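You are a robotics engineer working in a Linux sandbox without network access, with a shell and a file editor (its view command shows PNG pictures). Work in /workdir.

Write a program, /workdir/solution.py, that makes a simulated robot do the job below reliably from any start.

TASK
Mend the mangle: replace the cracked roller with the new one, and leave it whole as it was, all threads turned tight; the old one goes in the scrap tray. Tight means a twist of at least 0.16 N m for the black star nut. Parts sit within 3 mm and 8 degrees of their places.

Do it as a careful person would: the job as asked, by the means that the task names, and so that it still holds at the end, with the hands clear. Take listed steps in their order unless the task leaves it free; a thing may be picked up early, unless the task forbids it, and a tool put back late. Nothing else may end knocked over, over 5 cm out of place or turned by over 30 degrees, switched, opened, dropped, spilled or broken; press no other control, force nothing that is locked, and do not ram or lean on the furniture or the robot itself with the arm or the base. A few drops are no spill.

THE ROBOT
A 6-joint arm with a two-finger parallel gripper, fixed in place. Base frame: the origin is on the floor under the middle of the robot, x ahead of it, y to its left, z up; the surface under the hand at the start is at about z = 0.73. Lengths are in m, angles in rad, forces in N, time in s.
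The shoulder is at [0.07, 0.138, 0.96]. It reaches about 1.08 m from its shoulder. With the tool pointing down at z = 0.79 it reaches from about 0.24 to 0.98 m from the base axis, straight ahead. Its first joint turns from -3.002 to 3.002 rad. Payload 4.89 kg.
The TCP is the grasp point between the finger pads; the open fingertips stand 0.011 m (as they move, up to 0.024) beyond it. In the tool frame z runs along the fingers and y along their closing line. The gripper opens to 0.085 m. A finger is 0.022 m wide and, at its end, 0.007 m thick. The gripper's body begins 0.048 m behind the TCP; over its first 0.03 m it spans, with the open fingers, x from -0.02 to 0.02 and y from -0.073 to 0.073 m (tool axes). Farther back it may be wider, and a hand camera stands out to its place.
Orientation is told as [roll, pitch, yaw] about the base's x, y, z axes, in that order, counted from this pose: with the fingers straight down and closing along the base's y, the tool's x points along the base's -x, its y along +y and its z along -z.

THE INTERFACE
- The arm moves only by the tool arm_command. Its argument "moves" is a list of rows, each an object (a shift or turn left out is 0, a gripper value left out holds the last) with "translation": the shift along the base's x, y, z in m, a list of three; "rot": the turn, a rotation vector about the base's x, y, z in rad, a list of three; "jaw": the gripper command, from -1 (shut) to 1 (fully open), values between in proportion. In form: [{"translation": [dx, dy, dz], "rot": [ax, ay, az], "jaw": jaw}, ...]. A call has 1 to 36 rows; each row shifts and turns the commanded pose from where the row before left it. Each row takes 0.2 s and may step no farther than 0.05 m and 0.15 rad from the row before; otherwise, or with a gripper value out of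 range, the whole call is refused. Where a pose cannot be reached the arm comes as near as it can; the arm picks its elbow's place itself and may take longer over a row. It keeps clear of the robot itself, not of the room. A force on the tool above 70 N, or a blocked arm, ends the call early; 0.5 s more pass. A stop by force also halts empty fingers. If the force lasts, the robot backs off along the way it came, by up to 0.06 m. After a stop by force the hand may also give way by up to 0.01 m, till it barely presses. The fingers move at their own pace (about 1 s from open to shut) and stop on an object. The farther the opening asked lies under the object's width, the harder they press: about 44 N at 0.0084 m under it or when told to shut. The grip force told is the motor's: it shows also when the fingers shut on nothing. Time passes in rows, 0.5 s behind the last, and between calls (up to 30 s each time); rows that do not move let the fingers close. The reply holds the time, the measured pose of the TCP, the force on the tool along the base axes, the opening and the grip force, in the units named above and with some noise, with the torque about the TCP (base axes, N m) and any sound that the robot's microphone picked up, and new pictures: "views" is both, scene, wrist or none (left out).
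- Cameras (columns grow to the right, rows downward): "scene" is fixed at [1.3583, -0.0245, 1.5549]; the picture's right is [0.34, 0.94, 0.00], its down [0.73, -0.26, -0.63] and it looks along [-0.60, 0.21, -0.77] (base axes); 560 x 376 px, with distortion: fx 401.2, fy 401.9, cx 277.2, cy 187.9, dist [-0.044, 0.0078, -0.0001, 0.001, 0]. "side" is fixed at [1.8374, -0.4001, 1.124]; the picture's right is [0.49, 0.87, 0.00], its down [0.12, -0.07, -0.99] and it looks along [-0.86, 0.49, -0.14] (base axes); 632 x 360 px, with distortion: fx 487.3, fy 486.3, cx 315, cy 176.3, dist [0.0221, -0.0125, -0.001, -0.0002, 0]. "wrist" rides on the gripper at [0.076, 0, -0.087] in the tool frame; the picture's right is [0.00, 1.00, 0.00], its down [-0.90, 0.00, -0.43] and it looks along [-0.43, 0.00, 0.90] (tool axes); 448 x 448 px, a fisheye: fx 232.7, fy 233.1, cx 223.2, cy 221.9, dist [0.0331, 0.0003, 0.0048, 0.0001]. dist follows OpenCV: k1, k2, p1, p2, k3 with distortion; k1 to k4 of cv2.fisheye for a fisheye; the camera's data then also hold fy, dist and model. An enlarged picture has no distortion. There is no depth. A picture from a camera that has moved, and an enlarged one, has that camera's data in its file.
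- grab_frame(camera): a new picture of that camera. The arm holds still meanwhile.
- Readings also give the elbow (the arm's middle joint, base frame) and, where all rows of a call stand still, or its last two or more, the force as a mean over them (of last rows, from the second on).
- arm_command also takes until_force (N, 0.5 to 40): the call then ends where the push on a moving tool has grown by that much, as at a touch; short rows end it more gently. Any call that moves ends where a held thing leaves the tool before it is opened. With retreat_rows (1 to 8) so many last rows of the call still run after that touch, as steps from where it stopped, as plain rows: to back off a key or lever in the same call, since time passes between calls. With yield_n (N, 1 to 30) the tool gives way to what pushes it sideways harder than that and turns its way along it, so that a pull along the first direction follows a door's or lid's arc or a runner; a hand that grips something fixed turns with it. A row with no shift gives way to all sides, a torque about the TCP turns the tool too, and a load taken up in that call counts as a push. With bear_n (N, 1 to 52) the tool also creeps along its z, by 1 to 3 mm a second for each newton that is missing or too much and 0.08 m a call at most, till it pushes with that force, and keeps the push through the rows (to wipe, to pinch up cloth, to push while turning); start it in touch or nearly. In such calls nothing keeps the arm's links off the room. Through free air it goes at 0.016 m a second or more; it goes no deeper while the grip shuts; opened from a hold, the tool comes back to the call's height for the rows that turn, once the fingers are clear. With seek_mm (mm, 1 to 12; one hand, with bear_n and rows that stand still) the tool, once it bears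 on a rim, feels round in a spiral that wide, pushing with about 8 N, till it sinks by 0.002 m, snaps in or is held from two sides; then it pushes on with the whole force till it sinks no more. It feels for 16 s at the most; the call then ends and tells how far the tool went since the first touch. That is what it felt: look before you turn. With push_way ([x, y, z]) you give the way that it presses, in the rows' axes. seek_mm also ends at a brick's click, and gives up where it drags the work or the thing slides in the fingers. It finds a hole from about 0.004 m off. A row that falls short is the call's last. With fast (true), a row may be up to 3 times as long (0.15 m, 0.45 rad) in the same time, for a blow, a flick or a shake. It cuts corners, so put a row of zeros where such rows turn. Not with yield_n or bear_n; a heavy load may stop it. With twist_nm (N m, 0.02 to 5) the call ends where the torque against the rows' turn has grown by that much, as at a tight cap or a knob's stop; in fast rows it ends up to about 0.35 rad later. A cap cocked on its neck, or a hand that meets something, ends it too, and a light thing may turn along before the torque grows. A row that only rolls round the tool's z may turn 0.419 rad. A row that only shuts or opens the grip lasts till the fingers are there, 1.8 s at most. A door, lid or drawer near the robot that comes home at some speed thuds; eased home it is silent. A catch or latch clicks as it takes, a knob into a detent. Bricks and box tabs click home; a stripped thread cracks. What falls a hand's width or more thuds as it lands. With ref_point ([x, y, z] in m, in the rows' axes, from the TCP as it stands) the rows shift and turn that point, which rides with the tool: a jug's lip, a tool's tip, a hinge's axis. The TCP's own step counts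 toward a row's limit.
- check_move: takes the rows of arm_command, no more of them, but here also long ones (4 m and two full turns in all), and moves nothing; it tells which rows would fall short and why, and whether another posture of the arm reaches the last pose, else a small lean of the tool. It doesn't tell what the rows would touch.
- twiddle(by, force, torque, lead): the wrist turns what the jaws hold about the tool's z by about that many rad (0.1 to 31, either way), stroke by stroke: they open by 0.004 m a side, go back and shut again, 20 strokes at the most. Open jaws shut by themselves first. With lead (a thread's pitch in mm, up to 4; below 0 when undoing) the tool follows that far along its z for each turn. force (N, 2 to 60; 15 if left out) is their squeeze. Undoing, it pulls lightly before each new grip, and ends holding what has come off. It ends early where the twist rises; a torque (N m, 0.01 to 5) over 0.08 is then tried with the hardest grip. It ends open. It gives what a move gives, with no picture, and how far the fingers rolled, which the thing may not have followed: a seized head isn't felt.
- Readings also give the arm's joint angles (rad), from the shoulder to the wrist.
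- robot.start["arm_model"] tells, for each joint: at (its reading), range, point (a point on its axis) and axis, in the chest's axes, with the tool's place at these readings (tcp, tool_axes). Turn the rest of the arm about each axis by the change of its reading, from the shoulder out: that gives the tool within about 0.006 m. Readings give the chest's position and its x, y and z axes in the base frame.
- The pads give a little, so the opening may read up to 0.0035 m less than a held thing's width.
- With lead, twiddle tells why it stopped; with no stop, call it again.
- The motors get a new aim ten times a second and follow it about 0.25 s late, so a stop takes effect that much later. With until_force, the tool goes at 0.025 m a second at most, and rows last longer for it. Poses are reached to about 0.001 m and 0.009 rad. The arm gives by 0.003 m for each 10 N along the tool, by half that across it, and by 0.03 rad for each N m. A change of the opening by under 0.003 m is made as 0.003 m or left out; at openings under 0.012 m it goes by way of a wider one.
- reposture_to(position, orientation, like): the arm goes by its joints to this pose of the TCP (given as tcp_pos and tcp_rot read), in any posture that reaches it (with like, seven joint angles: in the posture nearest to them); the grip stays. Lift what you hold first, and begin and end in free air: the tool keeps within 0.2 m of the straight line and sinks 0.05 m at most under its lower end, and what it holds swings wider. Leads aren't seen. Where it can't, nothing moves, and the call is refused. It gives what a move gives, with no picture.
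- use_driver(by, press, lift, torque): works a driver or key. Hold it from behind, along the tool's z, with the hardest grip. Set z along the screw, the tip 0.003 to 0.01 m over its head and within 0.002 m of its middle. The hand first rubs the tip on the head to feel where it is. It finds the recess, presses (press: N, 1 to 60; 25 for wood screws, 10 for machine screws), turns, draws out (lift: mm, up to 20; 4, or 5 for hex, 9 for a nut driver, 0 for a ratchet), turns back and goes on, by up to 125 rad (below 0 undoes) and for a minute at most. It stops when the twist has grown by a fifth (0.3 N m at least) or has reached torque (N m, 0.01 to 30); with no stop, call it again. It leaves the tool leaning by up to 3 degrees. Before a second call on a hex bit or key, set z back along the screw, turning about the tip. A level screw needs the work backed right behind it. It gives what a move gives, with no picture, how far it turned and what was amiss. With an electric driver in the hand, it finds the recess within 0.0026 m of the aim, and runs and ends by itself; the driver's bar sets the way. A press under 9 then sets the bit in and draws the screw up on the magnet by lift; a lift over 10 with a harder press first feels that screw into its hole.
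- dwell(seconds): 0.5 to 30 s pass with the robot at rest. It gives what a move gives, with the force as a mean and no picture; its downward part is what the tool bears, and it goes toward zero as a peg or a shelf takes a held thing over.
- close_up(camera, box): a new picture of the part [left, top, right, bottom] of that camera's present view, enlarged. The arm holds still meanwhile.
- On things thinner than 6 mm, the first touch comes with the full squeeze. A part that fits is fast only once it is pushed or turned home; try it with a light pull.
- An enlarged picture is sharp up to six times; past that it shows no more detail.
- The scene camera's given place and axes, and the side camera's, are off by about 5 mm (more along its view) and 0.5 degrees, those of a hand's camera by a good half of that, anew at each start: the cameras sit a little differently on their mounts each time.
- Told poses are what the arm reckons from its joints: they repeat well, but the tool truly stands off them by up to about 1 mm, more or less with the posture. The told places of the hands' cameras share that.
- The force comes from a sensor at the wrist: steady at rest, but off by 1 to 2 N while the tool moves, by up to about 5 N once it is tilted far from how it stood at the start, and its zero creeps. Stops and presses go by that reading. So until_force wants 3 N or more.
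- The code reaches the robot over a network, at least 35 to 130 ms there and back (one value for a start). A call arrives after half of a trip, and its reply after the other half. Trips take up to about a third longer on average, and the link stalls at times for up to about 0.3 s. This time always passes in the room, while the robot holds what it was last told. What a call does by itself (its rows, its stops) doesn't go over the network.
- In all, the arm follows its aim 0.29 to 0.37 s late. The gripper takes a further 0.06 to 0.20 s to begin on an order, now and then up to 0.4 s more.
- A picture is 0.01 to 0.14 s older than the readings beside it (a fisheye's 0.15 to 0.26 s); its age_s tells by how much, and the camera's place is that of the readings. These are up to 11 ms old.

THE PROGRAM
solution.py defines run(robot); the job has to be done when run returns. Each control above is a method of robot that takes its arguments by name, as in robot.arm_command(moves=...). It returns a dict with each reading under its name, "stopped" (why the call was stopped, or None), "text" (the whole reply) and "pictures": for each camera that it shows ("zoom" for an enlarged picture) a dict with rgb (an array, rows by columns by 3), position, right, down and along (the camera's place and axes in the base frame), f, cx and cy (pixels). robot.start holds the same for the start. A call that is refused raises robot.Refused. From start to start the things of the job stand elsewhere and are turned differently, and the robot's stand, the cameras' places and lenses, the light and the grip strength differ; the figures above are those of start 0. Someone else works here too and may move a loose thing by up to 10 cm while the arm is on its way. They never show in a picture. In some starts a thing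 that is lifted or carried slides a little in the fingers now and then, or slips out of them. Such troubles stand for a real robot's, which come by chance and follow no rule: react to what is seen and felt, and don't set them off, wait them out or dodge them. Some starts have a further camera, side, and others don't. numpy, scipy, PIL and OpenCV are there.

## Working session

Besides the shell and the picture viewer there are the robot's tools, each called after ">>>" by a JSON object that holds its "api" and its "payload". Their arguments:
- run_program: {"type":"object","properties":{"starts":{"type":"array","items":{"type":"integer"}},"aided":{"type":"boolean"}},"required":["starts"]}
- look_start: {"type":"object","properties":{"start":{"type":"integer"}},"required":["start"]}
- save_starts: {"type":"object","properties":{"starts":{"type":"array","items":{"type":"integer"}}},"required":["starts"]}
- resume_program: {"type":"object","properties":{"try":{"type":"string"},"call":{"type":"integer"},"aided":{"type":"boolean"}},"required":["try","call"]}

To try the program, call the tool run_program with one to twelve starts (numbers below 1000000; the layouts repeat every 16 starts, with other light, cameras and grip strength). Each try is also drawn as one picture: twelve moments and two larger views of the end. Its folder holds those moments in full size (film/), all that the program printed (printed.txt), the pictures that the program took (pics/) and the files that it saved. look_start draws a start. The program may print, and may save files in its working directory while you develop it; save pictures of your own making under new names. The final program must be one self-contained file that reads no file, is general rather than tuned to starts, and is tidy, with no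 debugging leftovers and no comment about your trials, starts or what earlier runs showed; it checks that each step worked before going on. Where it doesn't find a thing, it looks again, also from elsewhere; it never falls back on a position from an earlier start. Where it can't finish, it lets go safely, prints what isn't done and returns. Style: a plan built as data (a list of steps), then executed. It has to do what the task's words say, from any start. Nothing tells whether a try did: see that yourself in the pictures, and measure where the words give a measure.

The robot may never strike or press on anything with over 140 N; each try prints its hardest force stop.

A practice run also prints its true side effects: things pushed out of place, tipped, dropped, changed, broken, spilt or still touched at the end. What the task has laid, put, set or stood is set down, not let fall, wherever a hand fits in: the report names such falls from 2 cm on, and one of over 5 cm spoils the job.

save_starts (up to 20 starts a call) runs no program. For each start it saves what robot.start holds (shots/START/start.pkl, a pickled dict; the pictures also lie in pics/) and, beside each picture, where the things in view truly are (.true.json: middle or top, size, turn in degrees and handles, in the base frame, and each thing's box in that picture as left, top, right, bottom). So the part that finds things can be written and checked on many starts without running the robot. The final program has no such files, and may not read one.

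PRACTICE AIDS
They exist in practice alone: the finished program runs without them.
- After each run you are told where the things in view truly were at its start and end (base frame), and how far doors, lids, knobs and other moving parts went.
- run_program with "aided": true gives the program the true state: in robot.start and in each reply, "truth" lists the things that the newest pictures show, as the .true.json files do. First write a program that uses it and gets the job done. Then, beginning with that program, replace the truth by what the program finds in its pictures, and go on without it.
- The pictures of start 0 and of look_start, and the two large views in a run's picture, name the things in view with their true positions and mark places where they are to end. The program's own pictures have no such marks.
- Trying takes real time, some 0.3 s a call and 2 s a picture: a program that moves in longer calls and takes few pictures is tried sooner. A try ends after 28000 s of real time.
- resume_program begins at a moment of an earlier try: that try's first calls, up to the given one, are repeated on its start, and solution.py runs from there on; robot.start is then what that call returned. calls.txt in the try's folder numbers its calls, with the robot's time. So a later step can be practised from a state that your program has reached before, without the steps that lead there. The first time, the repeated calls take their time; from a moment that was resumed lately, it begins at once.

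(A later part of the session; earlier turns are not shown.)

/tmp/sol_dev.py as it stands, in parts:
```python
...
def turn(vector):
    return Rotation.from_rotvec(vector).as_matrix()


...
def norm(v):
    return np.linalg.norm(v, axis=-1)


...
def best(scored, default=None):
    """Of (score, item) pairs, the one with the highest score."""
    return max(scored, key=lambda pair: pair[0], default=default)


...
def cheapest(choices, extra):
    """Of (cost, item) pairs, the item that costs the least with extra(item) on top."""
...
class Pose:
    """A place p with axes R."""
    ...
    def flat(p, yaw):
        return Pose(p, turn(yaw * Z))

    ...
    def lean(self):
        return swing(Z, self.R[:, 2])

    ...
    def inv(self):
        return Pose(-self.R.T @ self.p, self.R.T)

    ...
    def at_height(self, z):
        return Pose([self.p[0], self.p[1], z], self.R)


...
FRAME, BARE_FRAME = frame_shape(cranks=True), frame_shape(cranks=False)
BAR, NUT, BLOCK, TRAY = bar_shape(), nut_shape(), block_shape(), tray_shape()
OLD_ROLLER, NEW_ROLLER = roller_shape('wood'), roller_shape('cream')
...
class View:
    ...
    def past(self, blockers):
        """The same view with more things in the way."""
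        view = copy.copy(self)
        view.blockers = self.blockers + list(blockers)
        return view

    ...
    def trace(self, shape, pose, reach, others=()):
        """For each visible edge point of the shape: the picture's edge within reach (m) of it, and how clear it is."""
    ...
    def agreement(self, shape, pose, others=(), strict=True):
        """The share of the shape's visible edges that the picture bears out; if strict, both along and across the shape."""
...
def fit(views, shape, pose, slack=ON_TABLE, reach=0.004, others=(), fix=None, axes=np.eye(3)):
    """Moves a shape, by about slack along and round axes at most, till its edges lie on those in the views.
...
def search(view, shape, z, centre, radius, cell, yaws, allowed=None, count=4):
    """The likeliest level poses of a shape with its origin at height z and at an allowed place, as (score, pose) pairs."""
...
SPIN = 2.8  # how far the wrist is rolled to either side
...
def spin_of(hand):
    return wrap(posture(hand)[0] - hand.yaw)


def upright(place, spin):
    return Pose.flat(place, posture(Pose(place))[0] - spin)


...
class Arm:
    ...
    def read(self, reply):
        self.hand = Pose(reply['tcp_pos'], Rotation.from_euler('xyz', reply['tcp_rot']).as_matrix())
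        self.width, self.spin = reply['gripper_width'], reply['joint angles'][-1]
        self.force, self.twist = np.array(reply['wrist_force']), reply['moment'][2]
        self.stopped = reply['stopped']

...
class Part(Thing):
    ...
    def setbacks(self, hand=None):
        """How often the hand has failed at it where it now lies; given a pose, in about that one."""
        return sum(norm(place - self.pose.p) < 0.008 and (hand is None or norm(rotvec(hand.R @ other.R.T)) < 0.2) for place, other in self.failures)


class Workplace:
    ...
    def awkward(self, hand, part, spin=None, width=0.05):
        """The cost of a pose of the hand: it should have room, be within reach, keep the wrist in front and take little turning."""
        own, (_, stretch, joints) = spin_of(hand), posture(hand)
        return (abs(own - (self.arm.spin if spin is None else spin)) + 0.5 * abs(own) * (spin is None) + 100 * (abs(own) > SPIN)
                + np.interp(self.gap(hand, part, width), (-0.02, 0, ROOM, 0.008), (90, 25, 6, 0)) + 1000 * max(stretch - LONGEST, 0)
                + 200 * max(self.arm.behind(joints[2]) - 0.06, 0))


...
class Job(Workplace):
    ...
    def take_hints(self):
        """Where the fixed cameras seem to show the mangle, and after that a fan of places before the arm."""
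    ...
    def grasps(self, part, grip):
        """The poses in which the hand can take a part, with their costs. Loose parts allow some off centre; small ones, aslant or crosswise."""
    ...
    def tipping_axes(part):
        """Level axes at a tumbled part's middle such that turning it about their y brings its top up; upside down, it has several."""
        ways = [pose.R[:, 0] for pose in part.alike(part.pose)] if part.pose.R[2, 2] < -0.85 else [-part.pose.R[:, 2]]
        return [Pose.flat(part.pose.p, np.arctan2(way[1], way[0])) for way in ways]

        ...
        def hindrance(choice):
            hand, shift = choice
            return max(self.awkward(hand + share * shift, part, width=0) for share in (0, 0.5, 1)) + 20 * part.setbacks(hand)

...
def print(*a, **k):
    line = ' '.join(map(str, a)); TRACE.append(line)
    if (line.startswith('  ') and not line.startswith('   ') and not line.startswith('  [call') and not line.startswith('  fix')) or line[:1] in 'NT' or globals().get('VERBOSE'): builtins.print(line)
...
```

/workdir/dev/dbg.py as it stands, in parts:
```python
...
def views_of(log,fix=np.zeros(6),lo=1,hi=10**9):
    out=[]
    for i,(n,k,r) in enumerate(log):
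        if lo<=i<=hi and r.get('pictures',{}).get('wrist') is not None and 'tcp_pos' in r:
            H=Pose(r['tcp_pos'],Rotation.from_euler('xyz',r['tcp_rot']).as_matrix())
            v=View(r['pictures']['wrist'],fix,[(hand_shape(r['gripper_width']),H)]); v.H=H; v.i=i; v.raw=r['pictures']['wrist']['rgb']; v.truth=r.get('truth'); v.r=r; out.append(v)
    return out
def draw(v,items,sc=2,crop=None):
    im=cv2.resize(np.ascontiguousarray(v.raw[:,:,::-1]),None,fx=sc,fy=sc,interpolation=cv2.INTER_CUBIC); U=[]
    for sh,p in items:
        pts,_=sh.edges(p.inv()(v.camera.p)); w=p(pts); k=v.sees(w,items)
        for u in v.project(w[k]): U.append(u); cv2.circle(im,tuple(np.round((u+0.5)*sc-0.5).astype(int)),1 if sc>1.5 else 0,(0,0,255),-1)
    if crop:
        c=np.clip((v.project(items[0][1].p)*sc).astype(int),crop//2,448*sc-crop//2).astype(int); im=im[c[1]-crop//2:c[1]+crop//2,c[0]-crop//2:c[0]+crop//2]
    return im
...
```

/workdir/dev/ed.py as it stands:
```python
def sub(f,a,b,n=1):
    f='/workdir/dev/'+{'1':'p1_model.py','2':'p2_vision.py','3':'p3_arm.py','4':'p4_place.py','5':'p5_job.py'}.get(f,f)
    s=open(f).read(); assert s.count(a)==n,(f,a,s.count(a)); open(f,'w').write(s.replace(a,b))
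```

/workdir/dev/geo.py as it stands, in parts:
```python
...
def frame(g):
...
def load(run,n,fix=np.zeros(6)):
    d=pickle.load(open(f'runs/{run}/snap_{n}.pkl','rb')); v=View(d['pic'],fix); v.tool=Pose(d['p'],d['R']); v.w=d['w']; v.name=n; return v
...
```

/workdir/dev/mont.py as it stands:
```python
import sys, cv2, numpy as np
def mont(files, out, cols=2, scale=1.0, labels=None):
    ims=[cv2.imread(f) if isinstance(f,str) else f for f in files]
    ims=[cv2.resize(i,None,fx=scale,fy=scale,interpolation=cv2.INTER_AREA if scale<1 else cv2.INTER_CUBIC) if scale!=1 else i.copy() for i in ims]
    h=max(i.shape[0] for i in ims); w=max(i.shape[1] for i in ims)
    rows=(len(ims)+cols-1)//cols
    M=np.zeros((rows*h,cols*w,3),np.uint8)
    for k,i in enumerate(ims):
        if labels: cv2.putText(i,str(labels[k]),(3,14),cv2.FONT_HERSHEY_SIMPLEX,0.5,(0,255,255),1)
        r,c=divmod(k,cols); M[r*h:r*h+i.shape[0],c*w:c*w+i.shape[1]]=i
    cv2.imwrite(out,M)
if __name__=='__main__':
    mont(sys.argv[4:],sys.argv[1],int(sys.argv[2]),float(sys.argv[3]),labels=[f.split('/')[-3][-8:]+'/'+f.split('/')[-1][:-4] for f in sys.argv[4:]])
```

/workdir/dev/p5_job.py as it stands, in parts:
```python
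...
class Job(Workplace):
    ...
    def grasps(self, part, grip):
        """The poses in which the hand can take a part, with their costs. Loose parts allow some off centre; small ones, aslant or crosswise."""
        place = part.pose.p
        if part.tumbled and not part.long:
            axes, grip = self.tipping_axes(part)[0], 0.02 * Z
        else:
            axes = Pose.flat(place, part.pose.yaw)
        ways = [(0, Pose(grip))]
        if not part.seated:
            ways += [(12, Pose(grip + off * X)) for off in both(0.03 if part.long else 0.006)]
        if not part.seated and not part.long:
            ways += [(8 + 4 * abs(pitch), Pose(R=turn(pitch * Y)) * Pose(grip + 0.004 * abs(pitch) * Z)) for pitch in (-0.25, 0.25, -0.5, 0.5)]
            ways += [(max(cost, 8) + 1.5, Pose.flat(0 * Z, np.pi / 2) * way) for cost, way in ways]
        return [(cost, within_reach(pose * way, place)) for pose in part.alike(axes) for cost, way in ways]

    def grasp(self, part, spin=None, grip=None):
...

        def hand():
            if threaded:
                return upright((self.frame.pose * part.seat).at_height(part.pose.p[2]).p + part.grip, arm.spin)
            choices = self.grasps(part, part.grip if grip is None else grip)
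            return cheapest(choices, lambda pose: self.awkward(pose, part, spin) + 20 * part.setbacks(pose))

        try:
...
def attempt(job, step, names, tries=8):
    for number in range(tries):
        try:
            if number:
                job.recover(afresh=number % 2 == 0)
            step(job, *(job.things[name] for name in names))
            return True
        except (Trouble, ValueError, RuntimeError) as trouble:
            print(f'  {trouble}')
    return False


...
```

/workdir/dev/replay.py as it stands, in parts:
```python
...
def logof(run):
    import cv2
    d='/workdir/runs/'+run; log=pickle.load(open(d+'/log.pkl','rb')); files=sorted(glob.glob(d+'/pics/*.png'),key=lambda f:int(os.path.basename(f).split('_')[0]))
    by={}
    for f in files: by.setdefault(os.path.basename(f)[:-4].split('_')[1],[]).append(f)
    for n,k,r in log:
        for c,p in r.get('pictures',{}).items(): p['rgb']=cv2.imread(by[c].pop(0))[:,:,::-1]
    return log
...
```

View /workdir/runs/023_start110/film.png

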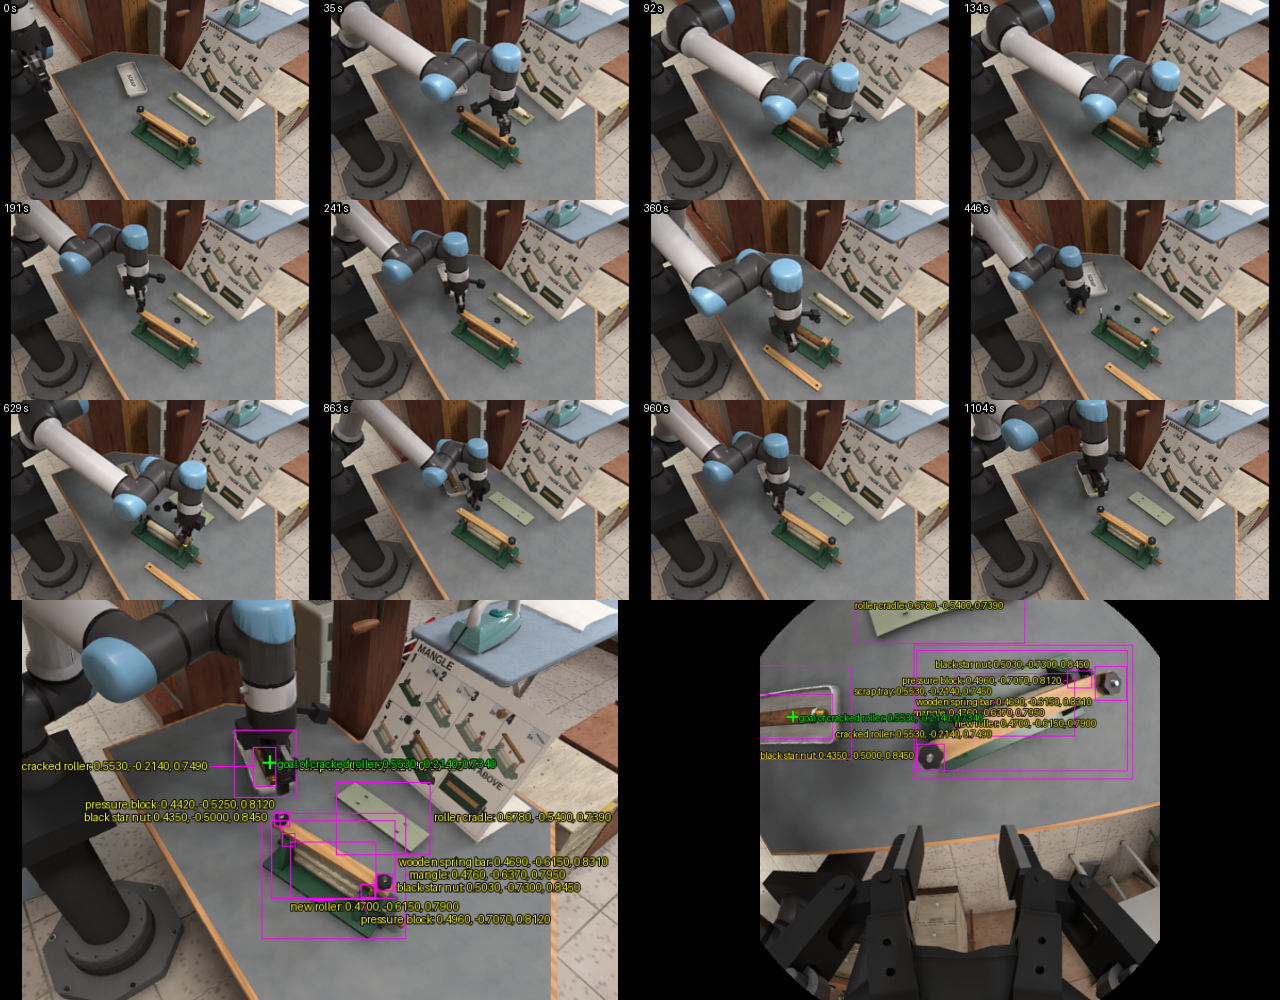

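```bash
cd /workdir && grep -E "draw_up|holds|^[a-z]" runs/023_start102/trace.txt | tail -34 | cut -c1-260; echo; sed -n '/^lay the .* block aside/,/^put the/p;/^fit the first block/,/^fit the spring/p' runs/023_start109/trace.txt | grep -v mangle | cut -c1-170
```

```text
lay the spring bar aside
lay the first block aside
lay the second block aside
put the cracked roller in the scrap tray
fit the new roller
fit the first block
fit the second block
fit the spring bar
set the first nut on its stud
screw the first nut down
    #372 draw_up first nut -> 0.22499999999999998 roll 0.20: 26 11 34 51
    #392 holds first nut -> False roll -0.22: 9 -18 -27 2 -1 -5 -2 -3 -2 0 -1 -1 -2 -2 -2 -1 -2 0 1 0
    #396 draw_up first nut -> 0.18 roll 0.16: 5 5 60
set the second nut on its stud
screw the second nut down
    #477 draw_up second nut -> 0.6224999999999998 roll 0.60: 24 28 33 31 31 41 35 28 18 19 38 58
    #482 holds second nut -> True roll -0.03: 40 -13 -22 -26 -25
    #483 draw_up second nut -> 0.06 roll 0.03: 56
make sure that both nuts are tight
    #508 draw_up first nut -> 0.06 roll 0.03: 70
    #528 holds first nut -> False roll -0.21: 55 8 -7 -12 -16 -19 -23 -25 2 1 0 1 1 0 0 -2 -1 0 0 0
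    #572 draw_up first nut -> 2.580000000000002 roll 2.56: 7 7 6 7 5 6 6 7 7 7 8 7 7 6 6 8 6 7 6 6 8 8 8 9 7 7 9 8 6 7 9 8 8 8 9 9 9 9 8 9 10 10 69
    #581 draw_up second nut -> 0.06 roll 0.03: 69
    #601 holds second nut -> False roll -0.21: 30 10 -10 -13 -20 -22 -21 2 1 1 0 1 0 1 0 1 1 1 1 0
    #752 draw_up second nut -> 8.011499999999984 roll -0.39: 6 8 7 6 9 7 7 7 6 7 6 6 7 7 5 7 7 6 8 6 7 7 7 8 6 7 5 7 7 6 7 5 7 8 6 7 6 5 7 6 7 6 7 7 7 6 6 7 6 7 7 7 7 6 6 7 7 6 3 7 7 6 7 7 8 6 7 6 7 8 7 6 7 8 8 7 9 8 7 9 9 10 8 8 9 10 9 10 10 10 11 11 10 10 12
    #761 draw_up first nut -> 0.06 roll 0.04: 64
    #772 holds first nut -> True roll -0.10: 31 -12 -11 -4 -7 -12 -15 -20 -22 -27 -25
    #773 draw_up first nut -> 0.06 roll 0.03: 50
    #783 draw_up second nut -> 0.06 roll 0.08: 48 50
    #791 holds second nut -> True roll -0.07: 4 -7 -12 -15 -16 -23 -24 -30
    #792 draw_up second nut -> 0.06 roll 0.04: 53
look the mangle over
put the mangle back
withdraw the hand

lay the first block aside
  [call 142, t 317, real 823]
    #145 spot first block ok 0.75/0.00 n1 [602.1 409.5 812.6] y-0.1 l[-1.2  0.5]  0.2s
    #147 spot first block ok 0.75/0.00 n1 [602.4 409.  812.6] y0.3 l[-2.   0.4]  0.2s
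    #151 held first block 0.67 n1 [  0.    0.5 -26.7] y179.8 l[0.1 0.2] moved [-0.1  0.5 -0. ] 
    #155 held first block 0.69 n13 [  0.    0.3 -26.7] y179.6 l[ 0.3 -1.3] moved [-0.  -0.1 -0. ] 
      #157 t341 STOP stopped in row 16: the force on the tool changed by as much as was asked; the commanded po  F[0.4, -0.6, 0.5] z0.7701
    #158 held first block 0.68 n13 [  0.    0.3 -26.7] y179.5 l[ 0.4 -1.3] moved [-0. -0. -0.] 
    #161 spot first block ok 0.72/0.00 n1 [507.2 490.9 743. ] y2.2 l[-0.   0.5]  0.1s
lay the second block aside
  [call 161, t 346, real 919]
    #163 spot second block ok 0.66/0.00 n1 [791.6 414.3 812.6] y2.9 l[-2.  -0.8]  0.2s
    #165 spot second block ok 0.58/0.00 n1 [792.  413.9 812.6] y4.2 l[-1.5  0.3]  0.1s
    #169 held second block 0.68 n1 [ -0.4   0.3 -26.2] y0.0 l[0.  3.1] moved [-0.6  0.3  0. ] 
    #173 held second block 0.70 n10 [ -0.4   0.1 -26.2] y0.1 l[0.1 3. ] moved [ 0.  -0.2  0. ] 
      #175 t374 STOP stopped in row 16: the force on the tool changed by as much as was asked; the commanded po  F[0.8, -1.2, 0.1] z0.7698
    #176 held second block 0.68 n12 [ -0.4   0.3 -26.2] y0.1 l[0.1 2.8] moved [ 0.   0.3 -0. ] 
    #179 spot second block ok 0.78/0.00 n1 [678.1 599.9 743. ] y0.9 l[ 0.1 -1.3]  0.1s
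put the cracked roller in the scrap tray
fit the first block
  [call 221, t 452, real 1259]
    #224 spot first block ok 0.72/0.00 n1 [507.3 490.8 743. ] y2.1 l[-0.1  0.8]  0.1s
    #226 spot first block ok 0.76/0.00 n1 [507.1 490.8 743. ] y2.0 l[-0.1  1.7]  0.1s
    #230 held first block 0.66 n1 [ -0.4   0.3 -26.2] y180.0 l[-0.1 -0.5] moved [-0.1  0.3  0. ] 
    #234 held first block 0.65 n13 [ -0.4   0.3 -26.2] y-180.0 l[-0.  -1.4] moved [-0.  0. -0.] 
    #236 held first block 0.62 n13 [ -0.4   0.3 -26.2] y-179.9 l[ 0.  -0.5] moved [-0. -0. -0.] 
      #238 t477 STOP stopped in row 9: the force on the tool changed by as much as was asked; the commanded pos  F[0.6, -0.4, 0.0] z0.8391
    #239 held first block 0.67 n13 [ -0.4   0.5 -26.2] y-179.9 l[ 0.1 -0.9] moved [-0.   0.2 -0. ] 
    #242 spot first block ok 0.74/0.00 n1 [602.5 407.6 812.6] y2.0 l[1.8 0. ]  0.2s
fit the second block
  [call 242, t 482, real 1347]
    #244 spot second block ok 0.66/0.00 n1 [678.5 600.3 743. ] y1.2 l[ 0.2 -0.1]  0.1s
    #246 spot second block ok 0.74/0.00 n1 [678.3 599.9 743. ] y1.0 l[0.4 0.8]  0.1s
    #250 held second block 0.66 n1 [ -0.5   0.5 -26.3] y180.0 l[-0.1 -0.6] moved [-0.2  0.5 -0. ] 
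    #254 held second block 0.66 n13 [ -0.5   0.3 -26.3] y-179.9 l[-0.   3.3] moved [-0.  -0.2  0. ] 
    #256 held second block 0.69 n13 [ -0.5   0.3 -26.3] y-179.8 l[0.  4.1] moved [0. 0. 0.] 
      #258 t510 STOP stopped in row 9: the force on the tool changed by as much as was asked; the commanded pos  F[-0.1, -0.9, 0.8] z0.8390
    #259 held second block 0.72 n1 [ -0.5   0.2 -26.3] y-179.8 l[0.1 3.4] moved [-0.  -0.2 -0. ] 
    #262 spot second block ok 0.71/0.00 n1 [792.2 411.4 812.6] y-0.1 l[ 1.3 -0.2]  0.2s
fit the spring bar
```

```bash
cd /workdir && for s in 103 111; do echo == $s; sed -n '/^lay the second block aside/,/^put the/p' runs/023_start$s/trace.txt | cut -c1-190; done; echo == 106; sed -n '/^lay the second block aside/,/^put the/p;/^fit the second block/,/^fit the spring/p' runs/023_start106/trace.txt | cut -c1-190
```

```text
== 103
lay the second block aside
  [call 161, t 334, real 799]
    #163 spot mangle ok 0.62/0.00 n1 [ 405.4 -560.1  730. ] y38.9 l[0. 0.]  0.1s
    #163 spot second block ok 0.56/0.00 n1 [ 480.1 -501.7  812.6] y33.8 l[0.5 0.4]  0.2s
    #165 spot mangle ok 0.64/0.00 n1 [ 405.3 -560.1  730. ] y38.9 l[0. 0.]  0.3s
    #165 spot second block ok 0.57/0.00 n1 [ 480.  -501.9  812.6] y33.0 l[1.  0.6]  0.4s
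    #169 held second block 0.73 n1 [ -0.1  -0.5 -26.7] y0.0 l[0.2 0. ] moved [ 0.1 -0.5  0. ] 
      #170 t347 STOP stopped in row 4: the force on the tool changed by as much as was asked; the commanded pos  F[-1.8, 2.3, 1.7] z0.8422
      #171 t348 STOP stopped in row 4: the force on the tool changed by as much as was asked; the commanded pos  F[-1.3, 1.6, 0.8] z0.8433
  the second block sticks
    #177 spot mangle ok 0.65/0.00 n1 [ 405.9 -560.6  730. ] y38.4 l[0. 0.]  0.1s
    #177 spot second block ok 0.79/0.00 n1 [ 478.3 -501.5  816.3] y39.4 l[-1.3 -1.7]  0.2s
    #179 spot mangle ok 0.60/0.00 n1 [ 406.1 -560.8  730. ] y38.5 l[0. 0.]  0.1s
    #179 spot second block ok 0.74/0.00 n1 [ 478.4 -501.7  816.3] y39.7 l[-1.  -2.1]  0.2s
    #183 held second block 0.68 n1 [ -0.1  -0.6 -26.7] y0.0 l[ 0.1 -1. ] moved [-0.4 -0.6  0. ] 
    #187 held second block 0.64 n13 [ -0.1  -1.  -26.7] y-0.0 l[ 0.1 -2.9] moved [-0.  -0.4 -0. ] 
      #189 t373 STOP stopped in row 15: the force on the tool changed by as much as was asked; the commanded po  F[-0.4, -0.1, 0.4] z0.7739
    #190 held second block 0.65 n13 [ -0.1  -1.  -26.7] y-0.1 l[ 0.1 -2.7] moved [-0. -0. -0.] 
    #199 spot mangle ok 0.73/0.00 n1 [ 405.6 -560.4  730. ] y38.2 l[0. 0.]  0.8s
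    #199 spot spring bar ok 0.73/0.00 n1 [ 335.6 -458.6  736. ] y39.5 l[0.3 1.4]  0.2s
    #199 spot new roller ok 0.67/0.00 n1 [ 603.2 -668.1  757. ] y41.5 l[ 0.1 -0.1]  0.3s
    #199 spot second block ok 0.76/0.49 n74 [ 514.5 -618.7  743.5] y38.0 l[0.  1.5]  71.6s
put the cracked roller in the scrap tray
== 111
lay the second block aside
  [call 161, t 352, real 1035]
    #163 spot mangle ok 0.72/0.00 n1 [ 451.1 -565.6  730. ] y94.1 l[0. 0.]  0.1s
    #163 spot second block ok 0.60/0.00 n1 [ 445.3 -470.7  812.6] y98.8 l[0.3 0.3]  0.2s
    #165 spot mangle ok 0.66/0.00 n1 [ 451.2 -565.7  730. ] y94.1 l[0. 0.]  0.1s
    #165 spot second block ok 0.56/0.00 n1 [ 445.2 -470.9  812.6] y99.8 l[0.5 0.5]  0.2s
    #169 held second block 0.65 n1 [ -0.2   0.7 -26.8] y179.9 l[-0.3  1.7] moved [-0.2  0.7  0. ] 
      #170 t365 STOP stopped in row 4: the force on the tool changed by as much as was asked; the commanded pos  F[-3.2, 3.2, 1.9] z0.8422
      #171 t367 STOP stopped in row 4: the force on the tool changed by as much as was asked; the commanded pos  F[-1.2, 0.1, 2.9] z0.8443
  the second block sticks
    #177 spot mangle ok 0.72/0.00 n1 [ 450.8 -565.4  730. ] y94.4 l[0. 0.]  0.1s
    #177 spot second block ok 0.78/0.00 n1 [ 444.  -468.   817.4] y96.3 l[-0.7  0.5]  0.2s
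    #179 spot mangle ok 0.69/0.00 n1 [ 451.  -565.4  730. ] y94.4 l[0. 0.]  0.2s
    #179 spot second block ok 0.54/0.00 n1 [ 444.7 -470.8  817.4] y95.5 l[0.2 1.5]  0.3s
    #183 held second block 0.41 n1 [  0.    0.1 -25.9] y-179.8 l[-0.1  0.2] moved [-0.1  0.1 -0. ] 
    #187 held second block 0.61 n13 [ -0.    0.5 -30.7] y-179.4 l[-0.5  1.7] moved [-0.   0.4 -4.8] 
      #189 t393 STOP stopped in row 16: the force on the tool changed by as much as was asked; the commanded po  F[0.2, 0.9, 0.8] z0.7747
    #190 held second block 0.60 n13 [ -0.    0.5 -30.7] y-179.2 l[-0.7  2.4] moved [-0. -0.  0.] 
    #193 spot second block ok 0.80/0.00 n1 [ 519.4 -355.6  743. ] y93.8 l[-0.4  0.3]  0.1s
put the cracked roller in the scrap tray
== 106
lay the second block aside
  [call 161, t 348, real 1072]
    #163 spot mangle ok 0.61/0.00 n1 [ 383.8 -547.6  730. ] y22.9 l[0. 0.]  0.1s
    #163 spot second block ok 0.83/0.00 n1 [ 471.9 -512.1  812.6] y21.9 l[1.9 0.6]  0.2s
    #165 spot mangle ok 0.62/0.00 n1 [ 383.9 -547.4  730. ] y22.7 l[0. 0.]  0.1s
    #165 spot second block ok 0.81/0.00 n1 [ 471.8 -512.   812.6] y22.3 l[2.7 0.9]  0.2s
    #169 held second block 0.63 n1 [ -0.6  -0.5 -26.1] y-0.6 l[ 0.6 -0.1] moved [ 0.1 -0.5 -0. ] 
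    #173 held second block 0.63 n13 [ -0.6  -0.5 -26.1] y-0.9 l[0.9 0.4] moved [0. 0. 0.] 
      #175 t373 STOP stopped in row 16: the force on the tool changed by as much as was asked; the commanded po  F[-0.3, 0.6, 1.0] z0.7692
    #176 held second block 0.65 n12 [ -0.6  -0.4 -26.1] y-1.1 l[1.1 0.8] moved [0.  0.1 0. ] 
    #179 spot second block ok 0.82/0.00 n1 [ 434.  -758.7  743. ] y23.3 l[ 0.8 -0.5]  0.1s
put the cracked roller in the scrap tray
fit the second block
  [call 240, t 477, real 1459]
    #242 spot second block ok 0.80/0.00 n1 [ 434.3 -758.7  743. ] y23.5 l[ 0.9 -0.9]  0.1s
    #244 spot second block ok 0.83/0.00 n1 [ 434.3 -758.9  743. ] y23.4 l[ 0.9 -1.1]  0.1s
    #248 held second block 0.68 n1 [  0.3  -0.5 -25.9] y-0.1 l[ 0.2 -1.2] moved [-0.1 -0.5 -0. ] 
      #251 t494 STOP stopped in row 5: the held thing left the tool; the commanded pose is now the measured one thud F[0.1, -0.3, 0.5] z0.9045
  the arm was stopped (stopped in row 5: the held thing left the tool; the commanded pose is now the measured one)
  the second block has slipped out
    #260 spot mangle ok 0.68/0.00 n1 [ 385.2 -548.   730. ] y23.1 l[0. 0.]  0.7s
    #260 spot second nut ok 0.73/0.00 n4 [ 394.2 -678.2  738. ] y-100.6 l[0.2 0.4]  0.4s
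    #260 spot second block ok 0.61/0.44 n74 [ 511.1 -572.8  740.3] y17.8 lUP[-10.   -0.1   0.3]  71.7s
    #266 spot mangle ok 0.70/0.00 n1 [ 385.1 -547.6  730. ] y23.2 l[0. 0.]  0.8s
    #266 spot spring bar ok 0.82/0.36 n19 [ 377.  -317.3  736. ] y22.4 l[0.4 1.1]  7.6s
    #266 spot second block ok 0.70/0.37 n74 [ 509.9 -572.   740.4] y20.1 lUP[-10.    0.4   0. ]  33.2s
    #269 spot second block MISSED 0.34/0.31 n17 [ 509.9 -572.   740.4] y20.1 lUP[-10.    0.4   0. ]  2.2s
    #276 spot mangle ok 0.70/0.00 n1 [ 384.8 -547.6  730. ] y23.2 l[0. 0.]  0.4s
    #276 spot second block ok 0.71/0.35 n74 [ 509.9 -572.2  740.8] y18.3 lUP[-10.    0.2   0.1]  43.8s
    #280 spot second block MISSED 0.26/0.25 n17 [ 509.9 -572.2  740.8] y18.3 lUP[-10.    0.2   0.1]  2.9s
    #287 spot mangle ok 0.70/0.00 n1 [ 384.8 -547.4  730. ] y23.2 l[0. 0.]  0.5s
    #287 spot second block ok 0.73/0.36 n74 [ 510.  -572.4  740.8] y17.5 lUP[-10.    0.1   0.2]  55.4s
    #295 held second block 0.25 n13 [  0.1  -0.  -22.3] y61.7 lUP[-8.8 -4.7 -0. ] moved [0. 0. 0.] 
    #298 held second block 0.27 n13 [  0.1  -0.  -22.3] y61.7 lUP[-8.8 -4.7 -0. ] moved [0. 0. 0.] 
  the second block does not come down onto its place
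      #301 t736 STOP stopped in row 26: the force on the tool changed by as much as was asked; the commanded po  F[0.5, 0.1, 1.0] z0.7721
  the second block is not upright
    #312 spot mangle ok 0.64/0.00 n1 [ 386.3 -548.2  730. ] y22.9 l[0. 0.]  0.3s
    #312 spot first nut ok 0.74/0.00 n4 [ 275.9 -718.2  738. ] y-160.7 l[ 0.  -0.3]  0.5s
    #312 spot second block ok 0.70/0.35 n74 [ 346.2 -813.   740. ] y14.1 lUP[-10.    0.2   0.1]  42.9s
      #319 t803 STOP stopped in row 9: the force on the tool changed by as much as was asked; the commanded pos  F[0.0, 1.0, 0.0] z0.7523
    #329 spot mangle ok 0.62/0.00 n1 [ 386.3 -548.3  730. ] y22.9 l[0. 0.]  0.2s
    #329 spot first nut ok 0.74/0.00 n4 [ 275.9 -718.2  738. ] y-149.9 l[ 0.  -0.3]  0.3s
    #329 spot second block ok 0.74/0.00 n74 [ 343.6 -813.1  742.3] y12.6 l[2.9 0.9]  41.1s
    #332 spot second block ok 0.83/0.00 n1 [ 343.8 -813.7  742.3] y13.1 l[2.5 0.3]  0.1s
    #334 spot second block ok 0.82/0.00 n1 [ 344.6 -814.   742.3] y13.2 l[ 1.3 -0.3]  0.1s
    #338 held second block 0.69 n1 [  0.2  -0.4 -26. ] y-0.1 l[ 0.2 -0.7] moved [-0.1 -0.4  0. ] 
    #342 held second block 0.72 n13 [  0.3  -0.7 -29.6] y-0.2 l[ 0.3 -2.2] moved [ 0.  -0.3 -3.6] 
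    #342 spot mangle ok 0.60/0.00 n1 [ 383.9 -547.5  730. ] y22.9 l[0. 0.]  0.1s
    #344 held second block 0.72 n13 [  0.3  -0.5 -29.6] y-0.4 l[ 0.3 -1.6] moved [-0.   0.2 -0. ] 
    #344 spot mangle ok 0.58/0.00 n1 [ 384.2 -547.3  730. ] y22.7 l[0. 0.]  0.1s
      #346 t879 STOP stopped in row 9: the force on the tool changed by as much as was asked; the commanded pos  F[0.1, 0.3, 1.6] z0.8417
    #347 held second block 0.70 n13 [  0.3  -0.7 -29.6] y-0.5 l[ 0.4 -1.8] moved [-0.  -0.2 -0. ] 
    #350 spot mangle ok 0.61/0.00 n1 [ 384.3 -547.5  730. ] y22.7 l[0. 0.]  0.1s
    #350 spot second block ok 0.79/0.00 n1 [ 472.2 -512.9  812.6] y21.2 l[2.6 0.6]  0.2s
fit the spring bar
```

```bash
cd /workdir && python3 - <<'EOF'
import pickle,numpy as np
for s,ks in ((101,(209,218)),(102,(209,219)),(109,(169,176,250,259))):
    L=pickle.load(open(f'runs/023_start{s}/log.pkl','rb'))
    print(s,[(k,round(np.degrees(L[k][2]['tcp_rot'][2])),round(L[k][2]['joint angles'][-1],2)) for k in ks], list(L[0][2]['pictures']))
for s in range(100,112):
    L=pickle.load(open(f'runs/023_start{s}/log.pkl','rb')); print(s,list(L[0][2]['pictures']), 'max F', round(max(np.linalg.norm(r['wrist_force']) for _,_,r in L if 'wrist_force' in r),1))
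EOF
ls runs/023_start100/pics | wc -l
```

```text
101 [(209, 149, -2.31), (218, 1, 0.01)] ['scene', 'wrist', 'side']
102 [(209, -177, -2.23), (219, 32, 0.23)] ['scene', 'wrist', 'side']
109 [(169, 4, 0.28), (176, 1, 0.6), (250, -179, -2.55), (259, 1, 0.34)] ['scene', 'wrist', 'side']
100 ['scene', 'wrist', 'side'] max F 7.1
101 ['scene', 'wrist', 'side'] max F 9.4
102 ['scene', 'wrist', 'side'] max F 11.7
103 ['scene', 'wrist', 'side'] max F 10.5
104 ['scene', 'wrist', 'side'] max F 32.1
105 ['scene', 'wrist', 'side'] max F 31.9
106 ['scene', 'wrist', 'side'] max F 4.8
107 ['scene', 'wrist', 'side'] max F 48.4
108 ['scene', 'wrist', 'side'] max F 32.0
109 ['scene', 'wrist', 'side'] max F 5.4
110 ['scene', 'wrist', 'side'] max F 5.2
111 ['scene', 'wrist', 'side'] max F 14.9
186
```

```bash
cd /workdir/dev && cat > t18.py <<'EOF'
from dbg import *
import builtins as B_; print=B_.print
import re
ims=[]
for s in range(100,112):
    run=f'023_start{s}'; tr=open(f'/workdir/runs/{run}/trace.txt').read()
    fix=np.array(re.search(r'fix \[(.*?)\]',tr).group(1).split(),float)/1000
    log=logof(run)
    for name,end in (('first',-1),('second',1)):
        sec=tr.split(f'lay the {name} block aside')[1]
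        fr=re.findall(r'#(\d+) spot mangle ok \S+ \S+ \[(.*?)\] y(\S+)',sec)[:2]
        out=[]
        for k,p,y in fr:
            k=int(k); F=Pose.flat(np.array(p.split(),float)/1000,np.radians(float(y)))
            v=views_of(log,fix,k,k)[0]; v=v.past([(BARE_FRAME,F),(OLD_ROLLER,F*Pose([0,0,.06]))])
            seat=F*Pose([end*.095,0,.0826])
            for sl,cants in (([.001,.001,1e-5,.03,.03,.2],[0]),([.001,.001,1e-5,.03,.03,.015],[0]),([.001,.001,1e-5,.03,.03,.015],[0,-.07,.07])):
                r=[]
                for c in cants:
                    g0=F*Pose([end*.095,0,.06],turn(c*X))*Pose(.0226*Z)
                    P,_=fit([v],BLOCK,g0,np.array(sl),.004); r.append((v.agreement(BLOCK,P,strict=False),P))
                a,P=best(r); Q=seat.inv()*P
                out.append('%.2f [%4.1f %4.1f] y%4.1f r%4.1f'%(a,*Q.p[:2]*1000,np.degrees(Q.yaw),np.degrees(Q.lean[0])))
                if s in(103,111) and end==1 and len(out)>3: ims.append(draw(v,[(BLOCK,P)],6,400))
        print(s,name[:1],' | '.join(out[3:]))
cv2.imwrite('m.png',np.vstack([np.hstack(ims[:3]),np.hstack(ims[3:])]))
EOF
python3 t18.py
```

```text
100 f 0.78 [ 0.6 -1.0] y 0.9 r 2.1 | 0.77 [ 0.5 -1.0] y 0.2 r 2.4 | 0.81 [ 0.6 -0.8] y-0.0 r 4.5
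100 s 0.78 [-0.2 -0.6] y 1.0 r 2.0 | 0.78 [-0.2 -0.6] y 0.3 r 2.3 | 0.81 [-0.2 -0.4] y 0.1 r 4.3
101 f 0.75 [-0.1  0.8] y 1.3 r-1.5 | 0.76 [-0.1  0.8] y 0.4 r-1.7 | 0.78 [-0.1  0.5] y 0.2 r-4.2
101 s 0.73 [-0.4  0.7] y 0.7 r-1.4 | 0.73 [-0.4  0.7] y 0.2 r-1.5 | 0.74 [-0.4  0.4] y-0.1 r-4.4
102 f 0.72 [ 0.1 -0.0] y 0.9 r-0.8 | 0.72 [ 0.1 -0.1] y 0.3 r-1.1 | 0.72 [ 0.1 -0.4] y 0.1 r-3.5
102 s 0.71 [-0.4  0.6] y 0.6 r-1.4 | 0.70 [-0.4  0.6] y 0.1 r-1.4 | 0.72 [-0.3  0.3] y-0.1 r-4.5
103 f 0.81 [-0.3 -0.5] y 0.3 r 0.1 | 0.81 [-0.3 -0.5] y 0.2 r 0.1 | 0.81 [-0.3 -0.5] y 0.2 r 0.1
103 s 0.56 [-0.2 -1.6] y-5.8 r 1.1 | 0.43 [-0.1 -1.5] y-1.0 r 1.4 | 0.68 [-0.3 -2.4] y-0.7 r 8.1
104 f 0.80 [ 0.8  0.9] y 0.1 r-1.4 | 0.80 [ 0.8  0.9] y 0.0 r-1.4 | 0.80 [ 0.8  0.7] y 0.3 r-3.0
104 s 0.79 [ 0.7  0.3] y-0.8 r-1.2 | 0.79 [ 0.7  0.3] y-0.3 r-1.4 | 0.79 [ 0.7  0.1] y-0.1 r-3.2
105 f 0.79 [-0.2  1.5] y 1.6 r-3.5 | 0.79 [-0.1  1.5] y 0.3 r-3.8 | 0.83 [-0.2  1.3] y 0.4 r-5.5
105 s 0.71 [-0.0  1.8] y 2.3 r-2.3 | 0.72 [ 0.1  1.5] y 0.2 r-3.7 | 0.77 [ 0.0  1.3] y 0.1 r-5.8
106 f 0.84 [-0.3 -0.5] y-0.1 r 0.2 | 0.84 [-0.3 -0.5] y-0.0 r 0.2 | 0.84 [-0.3 -0.5] y-0.0 r 0.2
106 s 0.81 [-0.3 -1.3] y-0.4 r 2.8 | 0.81 [-0.3 -1.3] y-0.2 r 3.0 | 0.82 [-0.2 -1.1] y-0.0 r 4.4
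107 f 0.71 [-0.0  0.5] y-0.5 r-1.6 | 0.72 [-0.0  0.4] y-0.2 r-1.8 | 0.75 [-0.0  0.1] y 0.0 r-4.1
107 s 0.75 [ 0.0  0.7] y-0.5 r-1.3 | 0.74 [ 0.0  0.7] y-0.2 r-1.5 | 0.78 [ 0.1  0.3] y-0.1 r-3.9
108 f 0.77 [ 0.7 -1.7] y 1.0 r 2.8 | 0.76 [ 0.6 -1.6] y 0.3 r 2.9 | 0.81 [ 0.7 -1.4] y 0.2 r 5.1
108 s 0.75 [ 0.6 -1.8] y 1.3 r 2.3 | 0.76 [ 0.5 -1.8] y 0.4 r 2.7 | 0.78 [ 0.6 -1.4] y-0.0 r 5.3
109 f 0.75 [ 0.5  0.8] y-1.2 r-1.9 | 0.75 [ 0.5  0.8] y-0.5 r-2.4 | 0.77 [ 0.4  0.5] y-0.4 r-4.3
109 s 0.58 [-0.3  1.3] y 2.8 r-1.6 | 0.62 [-0.0  1.6] y-0.2 r-2.4 | 0.67 [-0.1  1.6] y-0.3 r-4.7
110 f 0.79 [ 0.4 -0.5] y-0.4 r 2.4 | 0.78 [ 0.4 -0.5] y-0.1 r 2.2 | 0.79 [ 0.4 -0.3] y-0.4 r 3.9
110 s 0.76 [ 0.1 -0.7] y 1.2 r 1.9 | 0.77 [ 0.1 -0.6] y 0.4 r 2.5 | 0.80 [ 0.1 -0.4] y 0.3 r 4.0
111 f 0.76 [ 0.5 -0.2] y-0.7 r 0.4 | 0.76 [ 0.6 -0.2] y-0.3 r 0.3 | 0.76 [ 0.6 -0.2] y-0.3 r 0.3
111 s 0.56 [-0.1 -0.8] y 5.5 r 0.5 | 0.48 [-0.5 -1.3] y 0.7 r 1.6 | 0.70 [ 0.0 -1.8] y 0.9 r 7.3
```

View /workdir/dev/m.png

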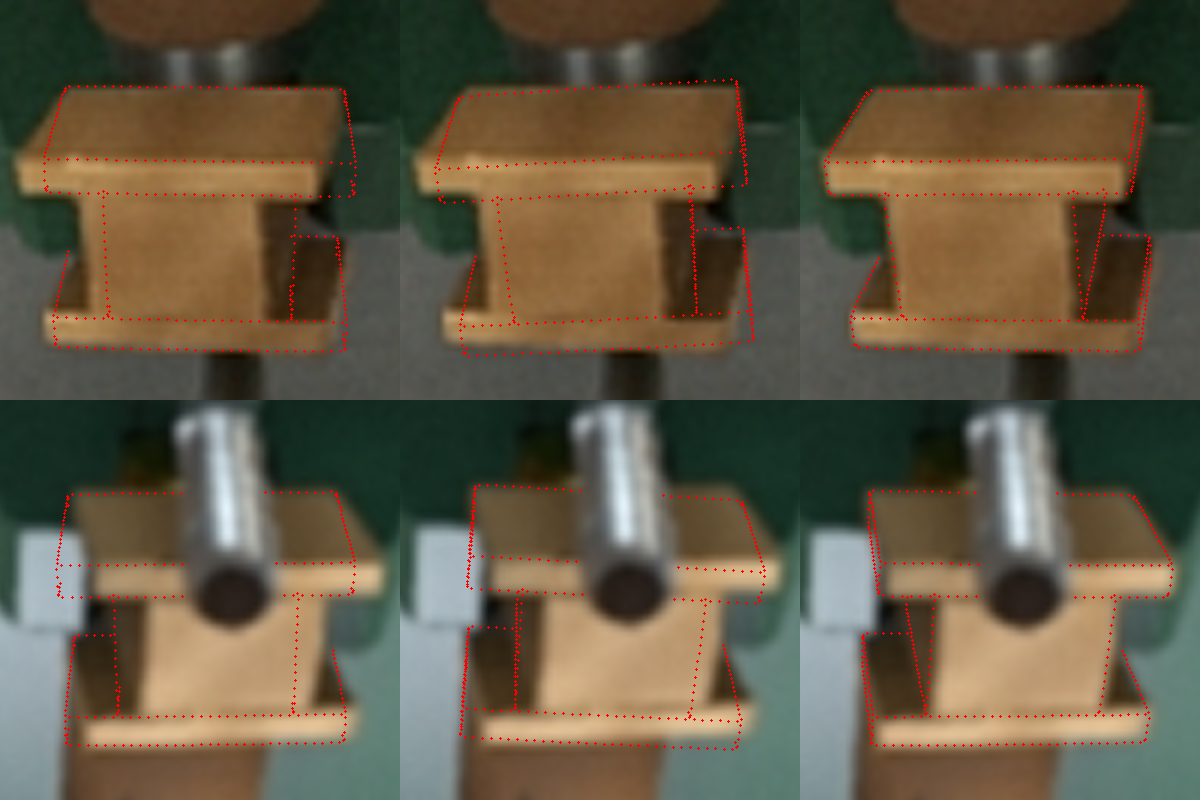

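```bash
cd /workdir && mkdir -p dev/v23 && cp dev/p[1-5]_*.py dev/v23/ && cd dev && python3 - <<'EOF'
from ed import sub
sub('5', '''        """The poses in which the hand can take a part, with their costs. Loose parts allow some off centre; small ones, aslant or crosswise."""
        place = part.pose.p
        if part.tumbled and not part.long:
            axes, grip = self.tipping_axes(part)[0], 0.02 * Z
        else:
''', '''        """The poses in which the hand can take a part, with their costs.

        A block, which rocks in its slot, is taken square to that. Loose parts allow some off centre; small ones, aslant or crosswise.
        """
        place = part.pose.p
        if part.tumbled and not part.long:
            axes, grip = self.tipping_axes(part)[0], 0.02 * Z
        elif part.seated and part.shape is BLOCK:
            axes = (self.frame.pose * part.seat).at_height(place[2])
        else:
''')
sub('5', '''        def hand():
            if threaded:
                return upright((self.frame.pose * part.seat).at_height(part.pose.p[2]).p + part.grip, arm.spin)
            choices = self.grasps(part, part.grip if grip is None else grip)
            return cheapest(choices, lambda pose: self.awkward(pose, part, spin) + 20 * part.setbacks(pose))
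''', '''        def hindrance(pose):
            at_seat = self.frame.pose * part.seat * part.pose.inv() * pose
            reverses = part.shape is not NUT and not part.tumbled and abs(spin_of(at_seat)) > SPIN - 0.1
            return self.awkward(pose, part, spin) + 20 * part.setbacks(pose) + 8 * reverses

        def hand():
            if threaded:
                return upright((self.frame.pose * part.seat).at_height(part.pose.p[2]).p + part.grip, arm.spin)
            return cheapest(self.grasps(part, part.grip if grip is None else grip), hindrance)
''')
sub('5', "        except (Trouble, ValueError, RuntimeError) as trouble:", "        except Exception as trouble:")
EOF
cat > t19.py <<'EOF'
from dbg import *
import builtins as B_; print=B_.print
import sys
class R: pass
for d in sys.argv[1:]:
    st=pickle.load(open(d+'/start.pkl','rb')); tr=json.load(open(d+'/pics/000_scene.true.json'))
    tr=tr if isinstance(tr,list) else tr.get('things',tr)
    m=[t for t in tr if t['name']=='mangle' and 'centre' in t]
    cams=list(st['pictures']); st['pictures'].pop('side',None)
    r=R(); r.start=st; j=Job(r); j.take_hints()
    print(d,cams,[round(float(norm(h.p[:2]-m[0]['centre'][:2])),2) for h in j.hints] if m else 'no truth')
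EOF
python3 t19.py ../shots/{0..15}; cd ..; python3 dev/fake.py 2>&1 | tail -11
```

```text
../shots/0 ['scene', 'wrist', 'side'] [0.02, 0.72, 0.2, 0.49, 0.53, 0.9, 0.94]
../shots/1 ['scene', 'wrist', 'side'] [0.07, 0.48, 0.42, 0.75, 0.13, 1.02, 0.37]
../shots/2 ['scene', 'wrist', 'side'] [0.04, 0.62, 0.24, 0.64, 0.18, 0.98, 0.58]
../shots/3 ['scene', 'wrist', 'side'] [0.03, 0.52, 0.21, 0.92, 0.51, 1.27]
../shots/4 ['scene', 'wrist', 'side'] [0.04, 0.35, 0.54, 0.15, 0.89, 0.26, 1.16]
../shots/5 ['scene', 'wrist', 'side'] [0.02, 1.13, 0.47, 0.06, 0.85, 0.39, 1.16]
../shots/6 ['scene', 'wrist', 'side'] [0.01, 1.4, 0.32, 0.73, 0.14, 1.08, 0.56]
../shots/7 ['scene', 'wrist', 'side'] [0.03, 0.76, 0.21, 0.59, 0.21, 0.93, 0.59]
../shots/8 ['scene', 'wrist', 'side'] [0.01, 0.48, 0.61, 0.2, 0.99, 0.32, 1.28]
../shots/9 ['scene', 'wrist', 'side'] [0.03, 0.33, 0.65, 0.25, 1.04, 0.34, 1.34]
../shots/10 ['scene', 'wrist', 'side'] [0.04, 0.8, 0.1, 0.32, 0.48, 0.69, 0.82]
../shots/11 ['scene', 'wrist', 'side'] [0.02, 0.51, 0.45, 0.15, 0.85, 0.51, 1.19]
../shots/12 ['scene', 'wrist', 'side'] [0.07, 0.35, 0.76, 0.2, 1.12, 0.6]
../shots/13 ['scene', 'wrist', 'side'] [0.02, 0.34, 0.14, 0.74, 0.55, 1.08]
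../shots/14 ['scene', 'wrist', 'side'] [0.03, 0.53, 0.28, 0.17, 0.69, 0.58, 1.04]
../shots/15 ['scene', 'wrist', 'side'] [0.03, 0.2, 0.61, 0.22, 0.95, 0.62]
  [call 802, t 802, real 20]
The mangle is mended.
  [end call 803, t 803, real 20]
lowest hand point 0.7251581146341498
spring bar [  0.   0. 102.] y0.0 l[-0.  0.]
cracked roller [-364.9  343.2   20.8] y0.0 l[-0.  0.]
new roller [ 0.  0. 60.] y0.0 l[-0.  0.]
first block [-95.    0.   82.6] y0.0 l[-0. -0.]
second block [95.   0.  82.6] y-180.0 l[-0.  0.]
first nut [-120.     0.   116.5] y57.0 l[-0. -0.]
second nut [120.    0.  116.5] y-57.2 l[ 0. -0.]
```

>>> {"api": "save_starts", "payload": {"starts": [5000,5001,5002,5003,5004,5005,5006,5007,5008,5009,5010,5011,5012,5013,5014,5015,777777,888888,999999,123456]}}

```text
shots/5000: start.pkl, pics/000_scene.true.json, pics/000_wrist.true.json, pics/000_side.true.json
shots/5001: start.pkl, pics/000_scene.true.json, pics/000_wrist.true.json, pics/000_side.true.json
shots/5002: start.pkl, pics/000_scene.true.json, pics/000_wrist.true.json, pics/000_side.true.json
shots/5003: start.pkl, pics/000_scene.true.json, pics/000_wrist.true.json, pics/000_side.true.json
shots/5004: start.pkl, pics/000_scene.true.json, pics/000_wrist.true.json, pics/000_side.true.json
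shots/5005: start.pkl, pics/000_scene.true.json, pics/000_wrist.true.json, pics/000_side.true.json
shots/5006: start.pkl, pics/000_scene.true.json, pics/000_wrist.true.json, pics/000_side.true.json
shots/5007: start.pkl, pics/000_scene.true.json, pics/000_wrist.true.json, pics/000_side.true.json
shots/5008: start.pkl, pics/000_scene.true.json, pics/000_wrist.true.json, pics/000_side.true.json
shots/5009: start.pkl, pics/000_scene.true.json, pics/000_wrist.true.json, pics/000_side.true.json
shots/5010: start.pkl, pics/000_scene.true.json, pics/000_wrist.true.json, pics/000_side.true.json
shots/5011: start.pkl, pics/000_scene.true.json, pics/000_wrist.true.json, pics/000_side.true.json
shots/5012: start.pkl, pics/000_scene.true.json, pics/000_wrist.true.json, pics/000_side.true.json
shots/5013: start.pkl, pics/000_scene.true.json, pics/000_wrist.true.json, pics/000_side.true.json
shots/5014: start.pkl, pics/000_scene.true.json, pics/000_wrist.true.json, pics/000_side.true.json
shots/5015: start.pkl, pics/000_scene.true.json, pics/000_wrist.true.json, pics/000_side.true.json
shots/777777: start.pkl, pics/000_scene.true.json, pics/000_wrist.true.json, pics/000_side.true.json
shots/888888: start.pkl, pics/000_scene.true.json, pics/000_wrist.true.json, pics/000_side.true.json
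shots/999999: start.pkl, pics/000_scene.true.json, pics/000_wrist.true.json, pics/000_side.true.json
shots/123456: start.pkl, pics/000_scene.true.json, pics/000_wrist.true.json, pics/000_side.true.json
```

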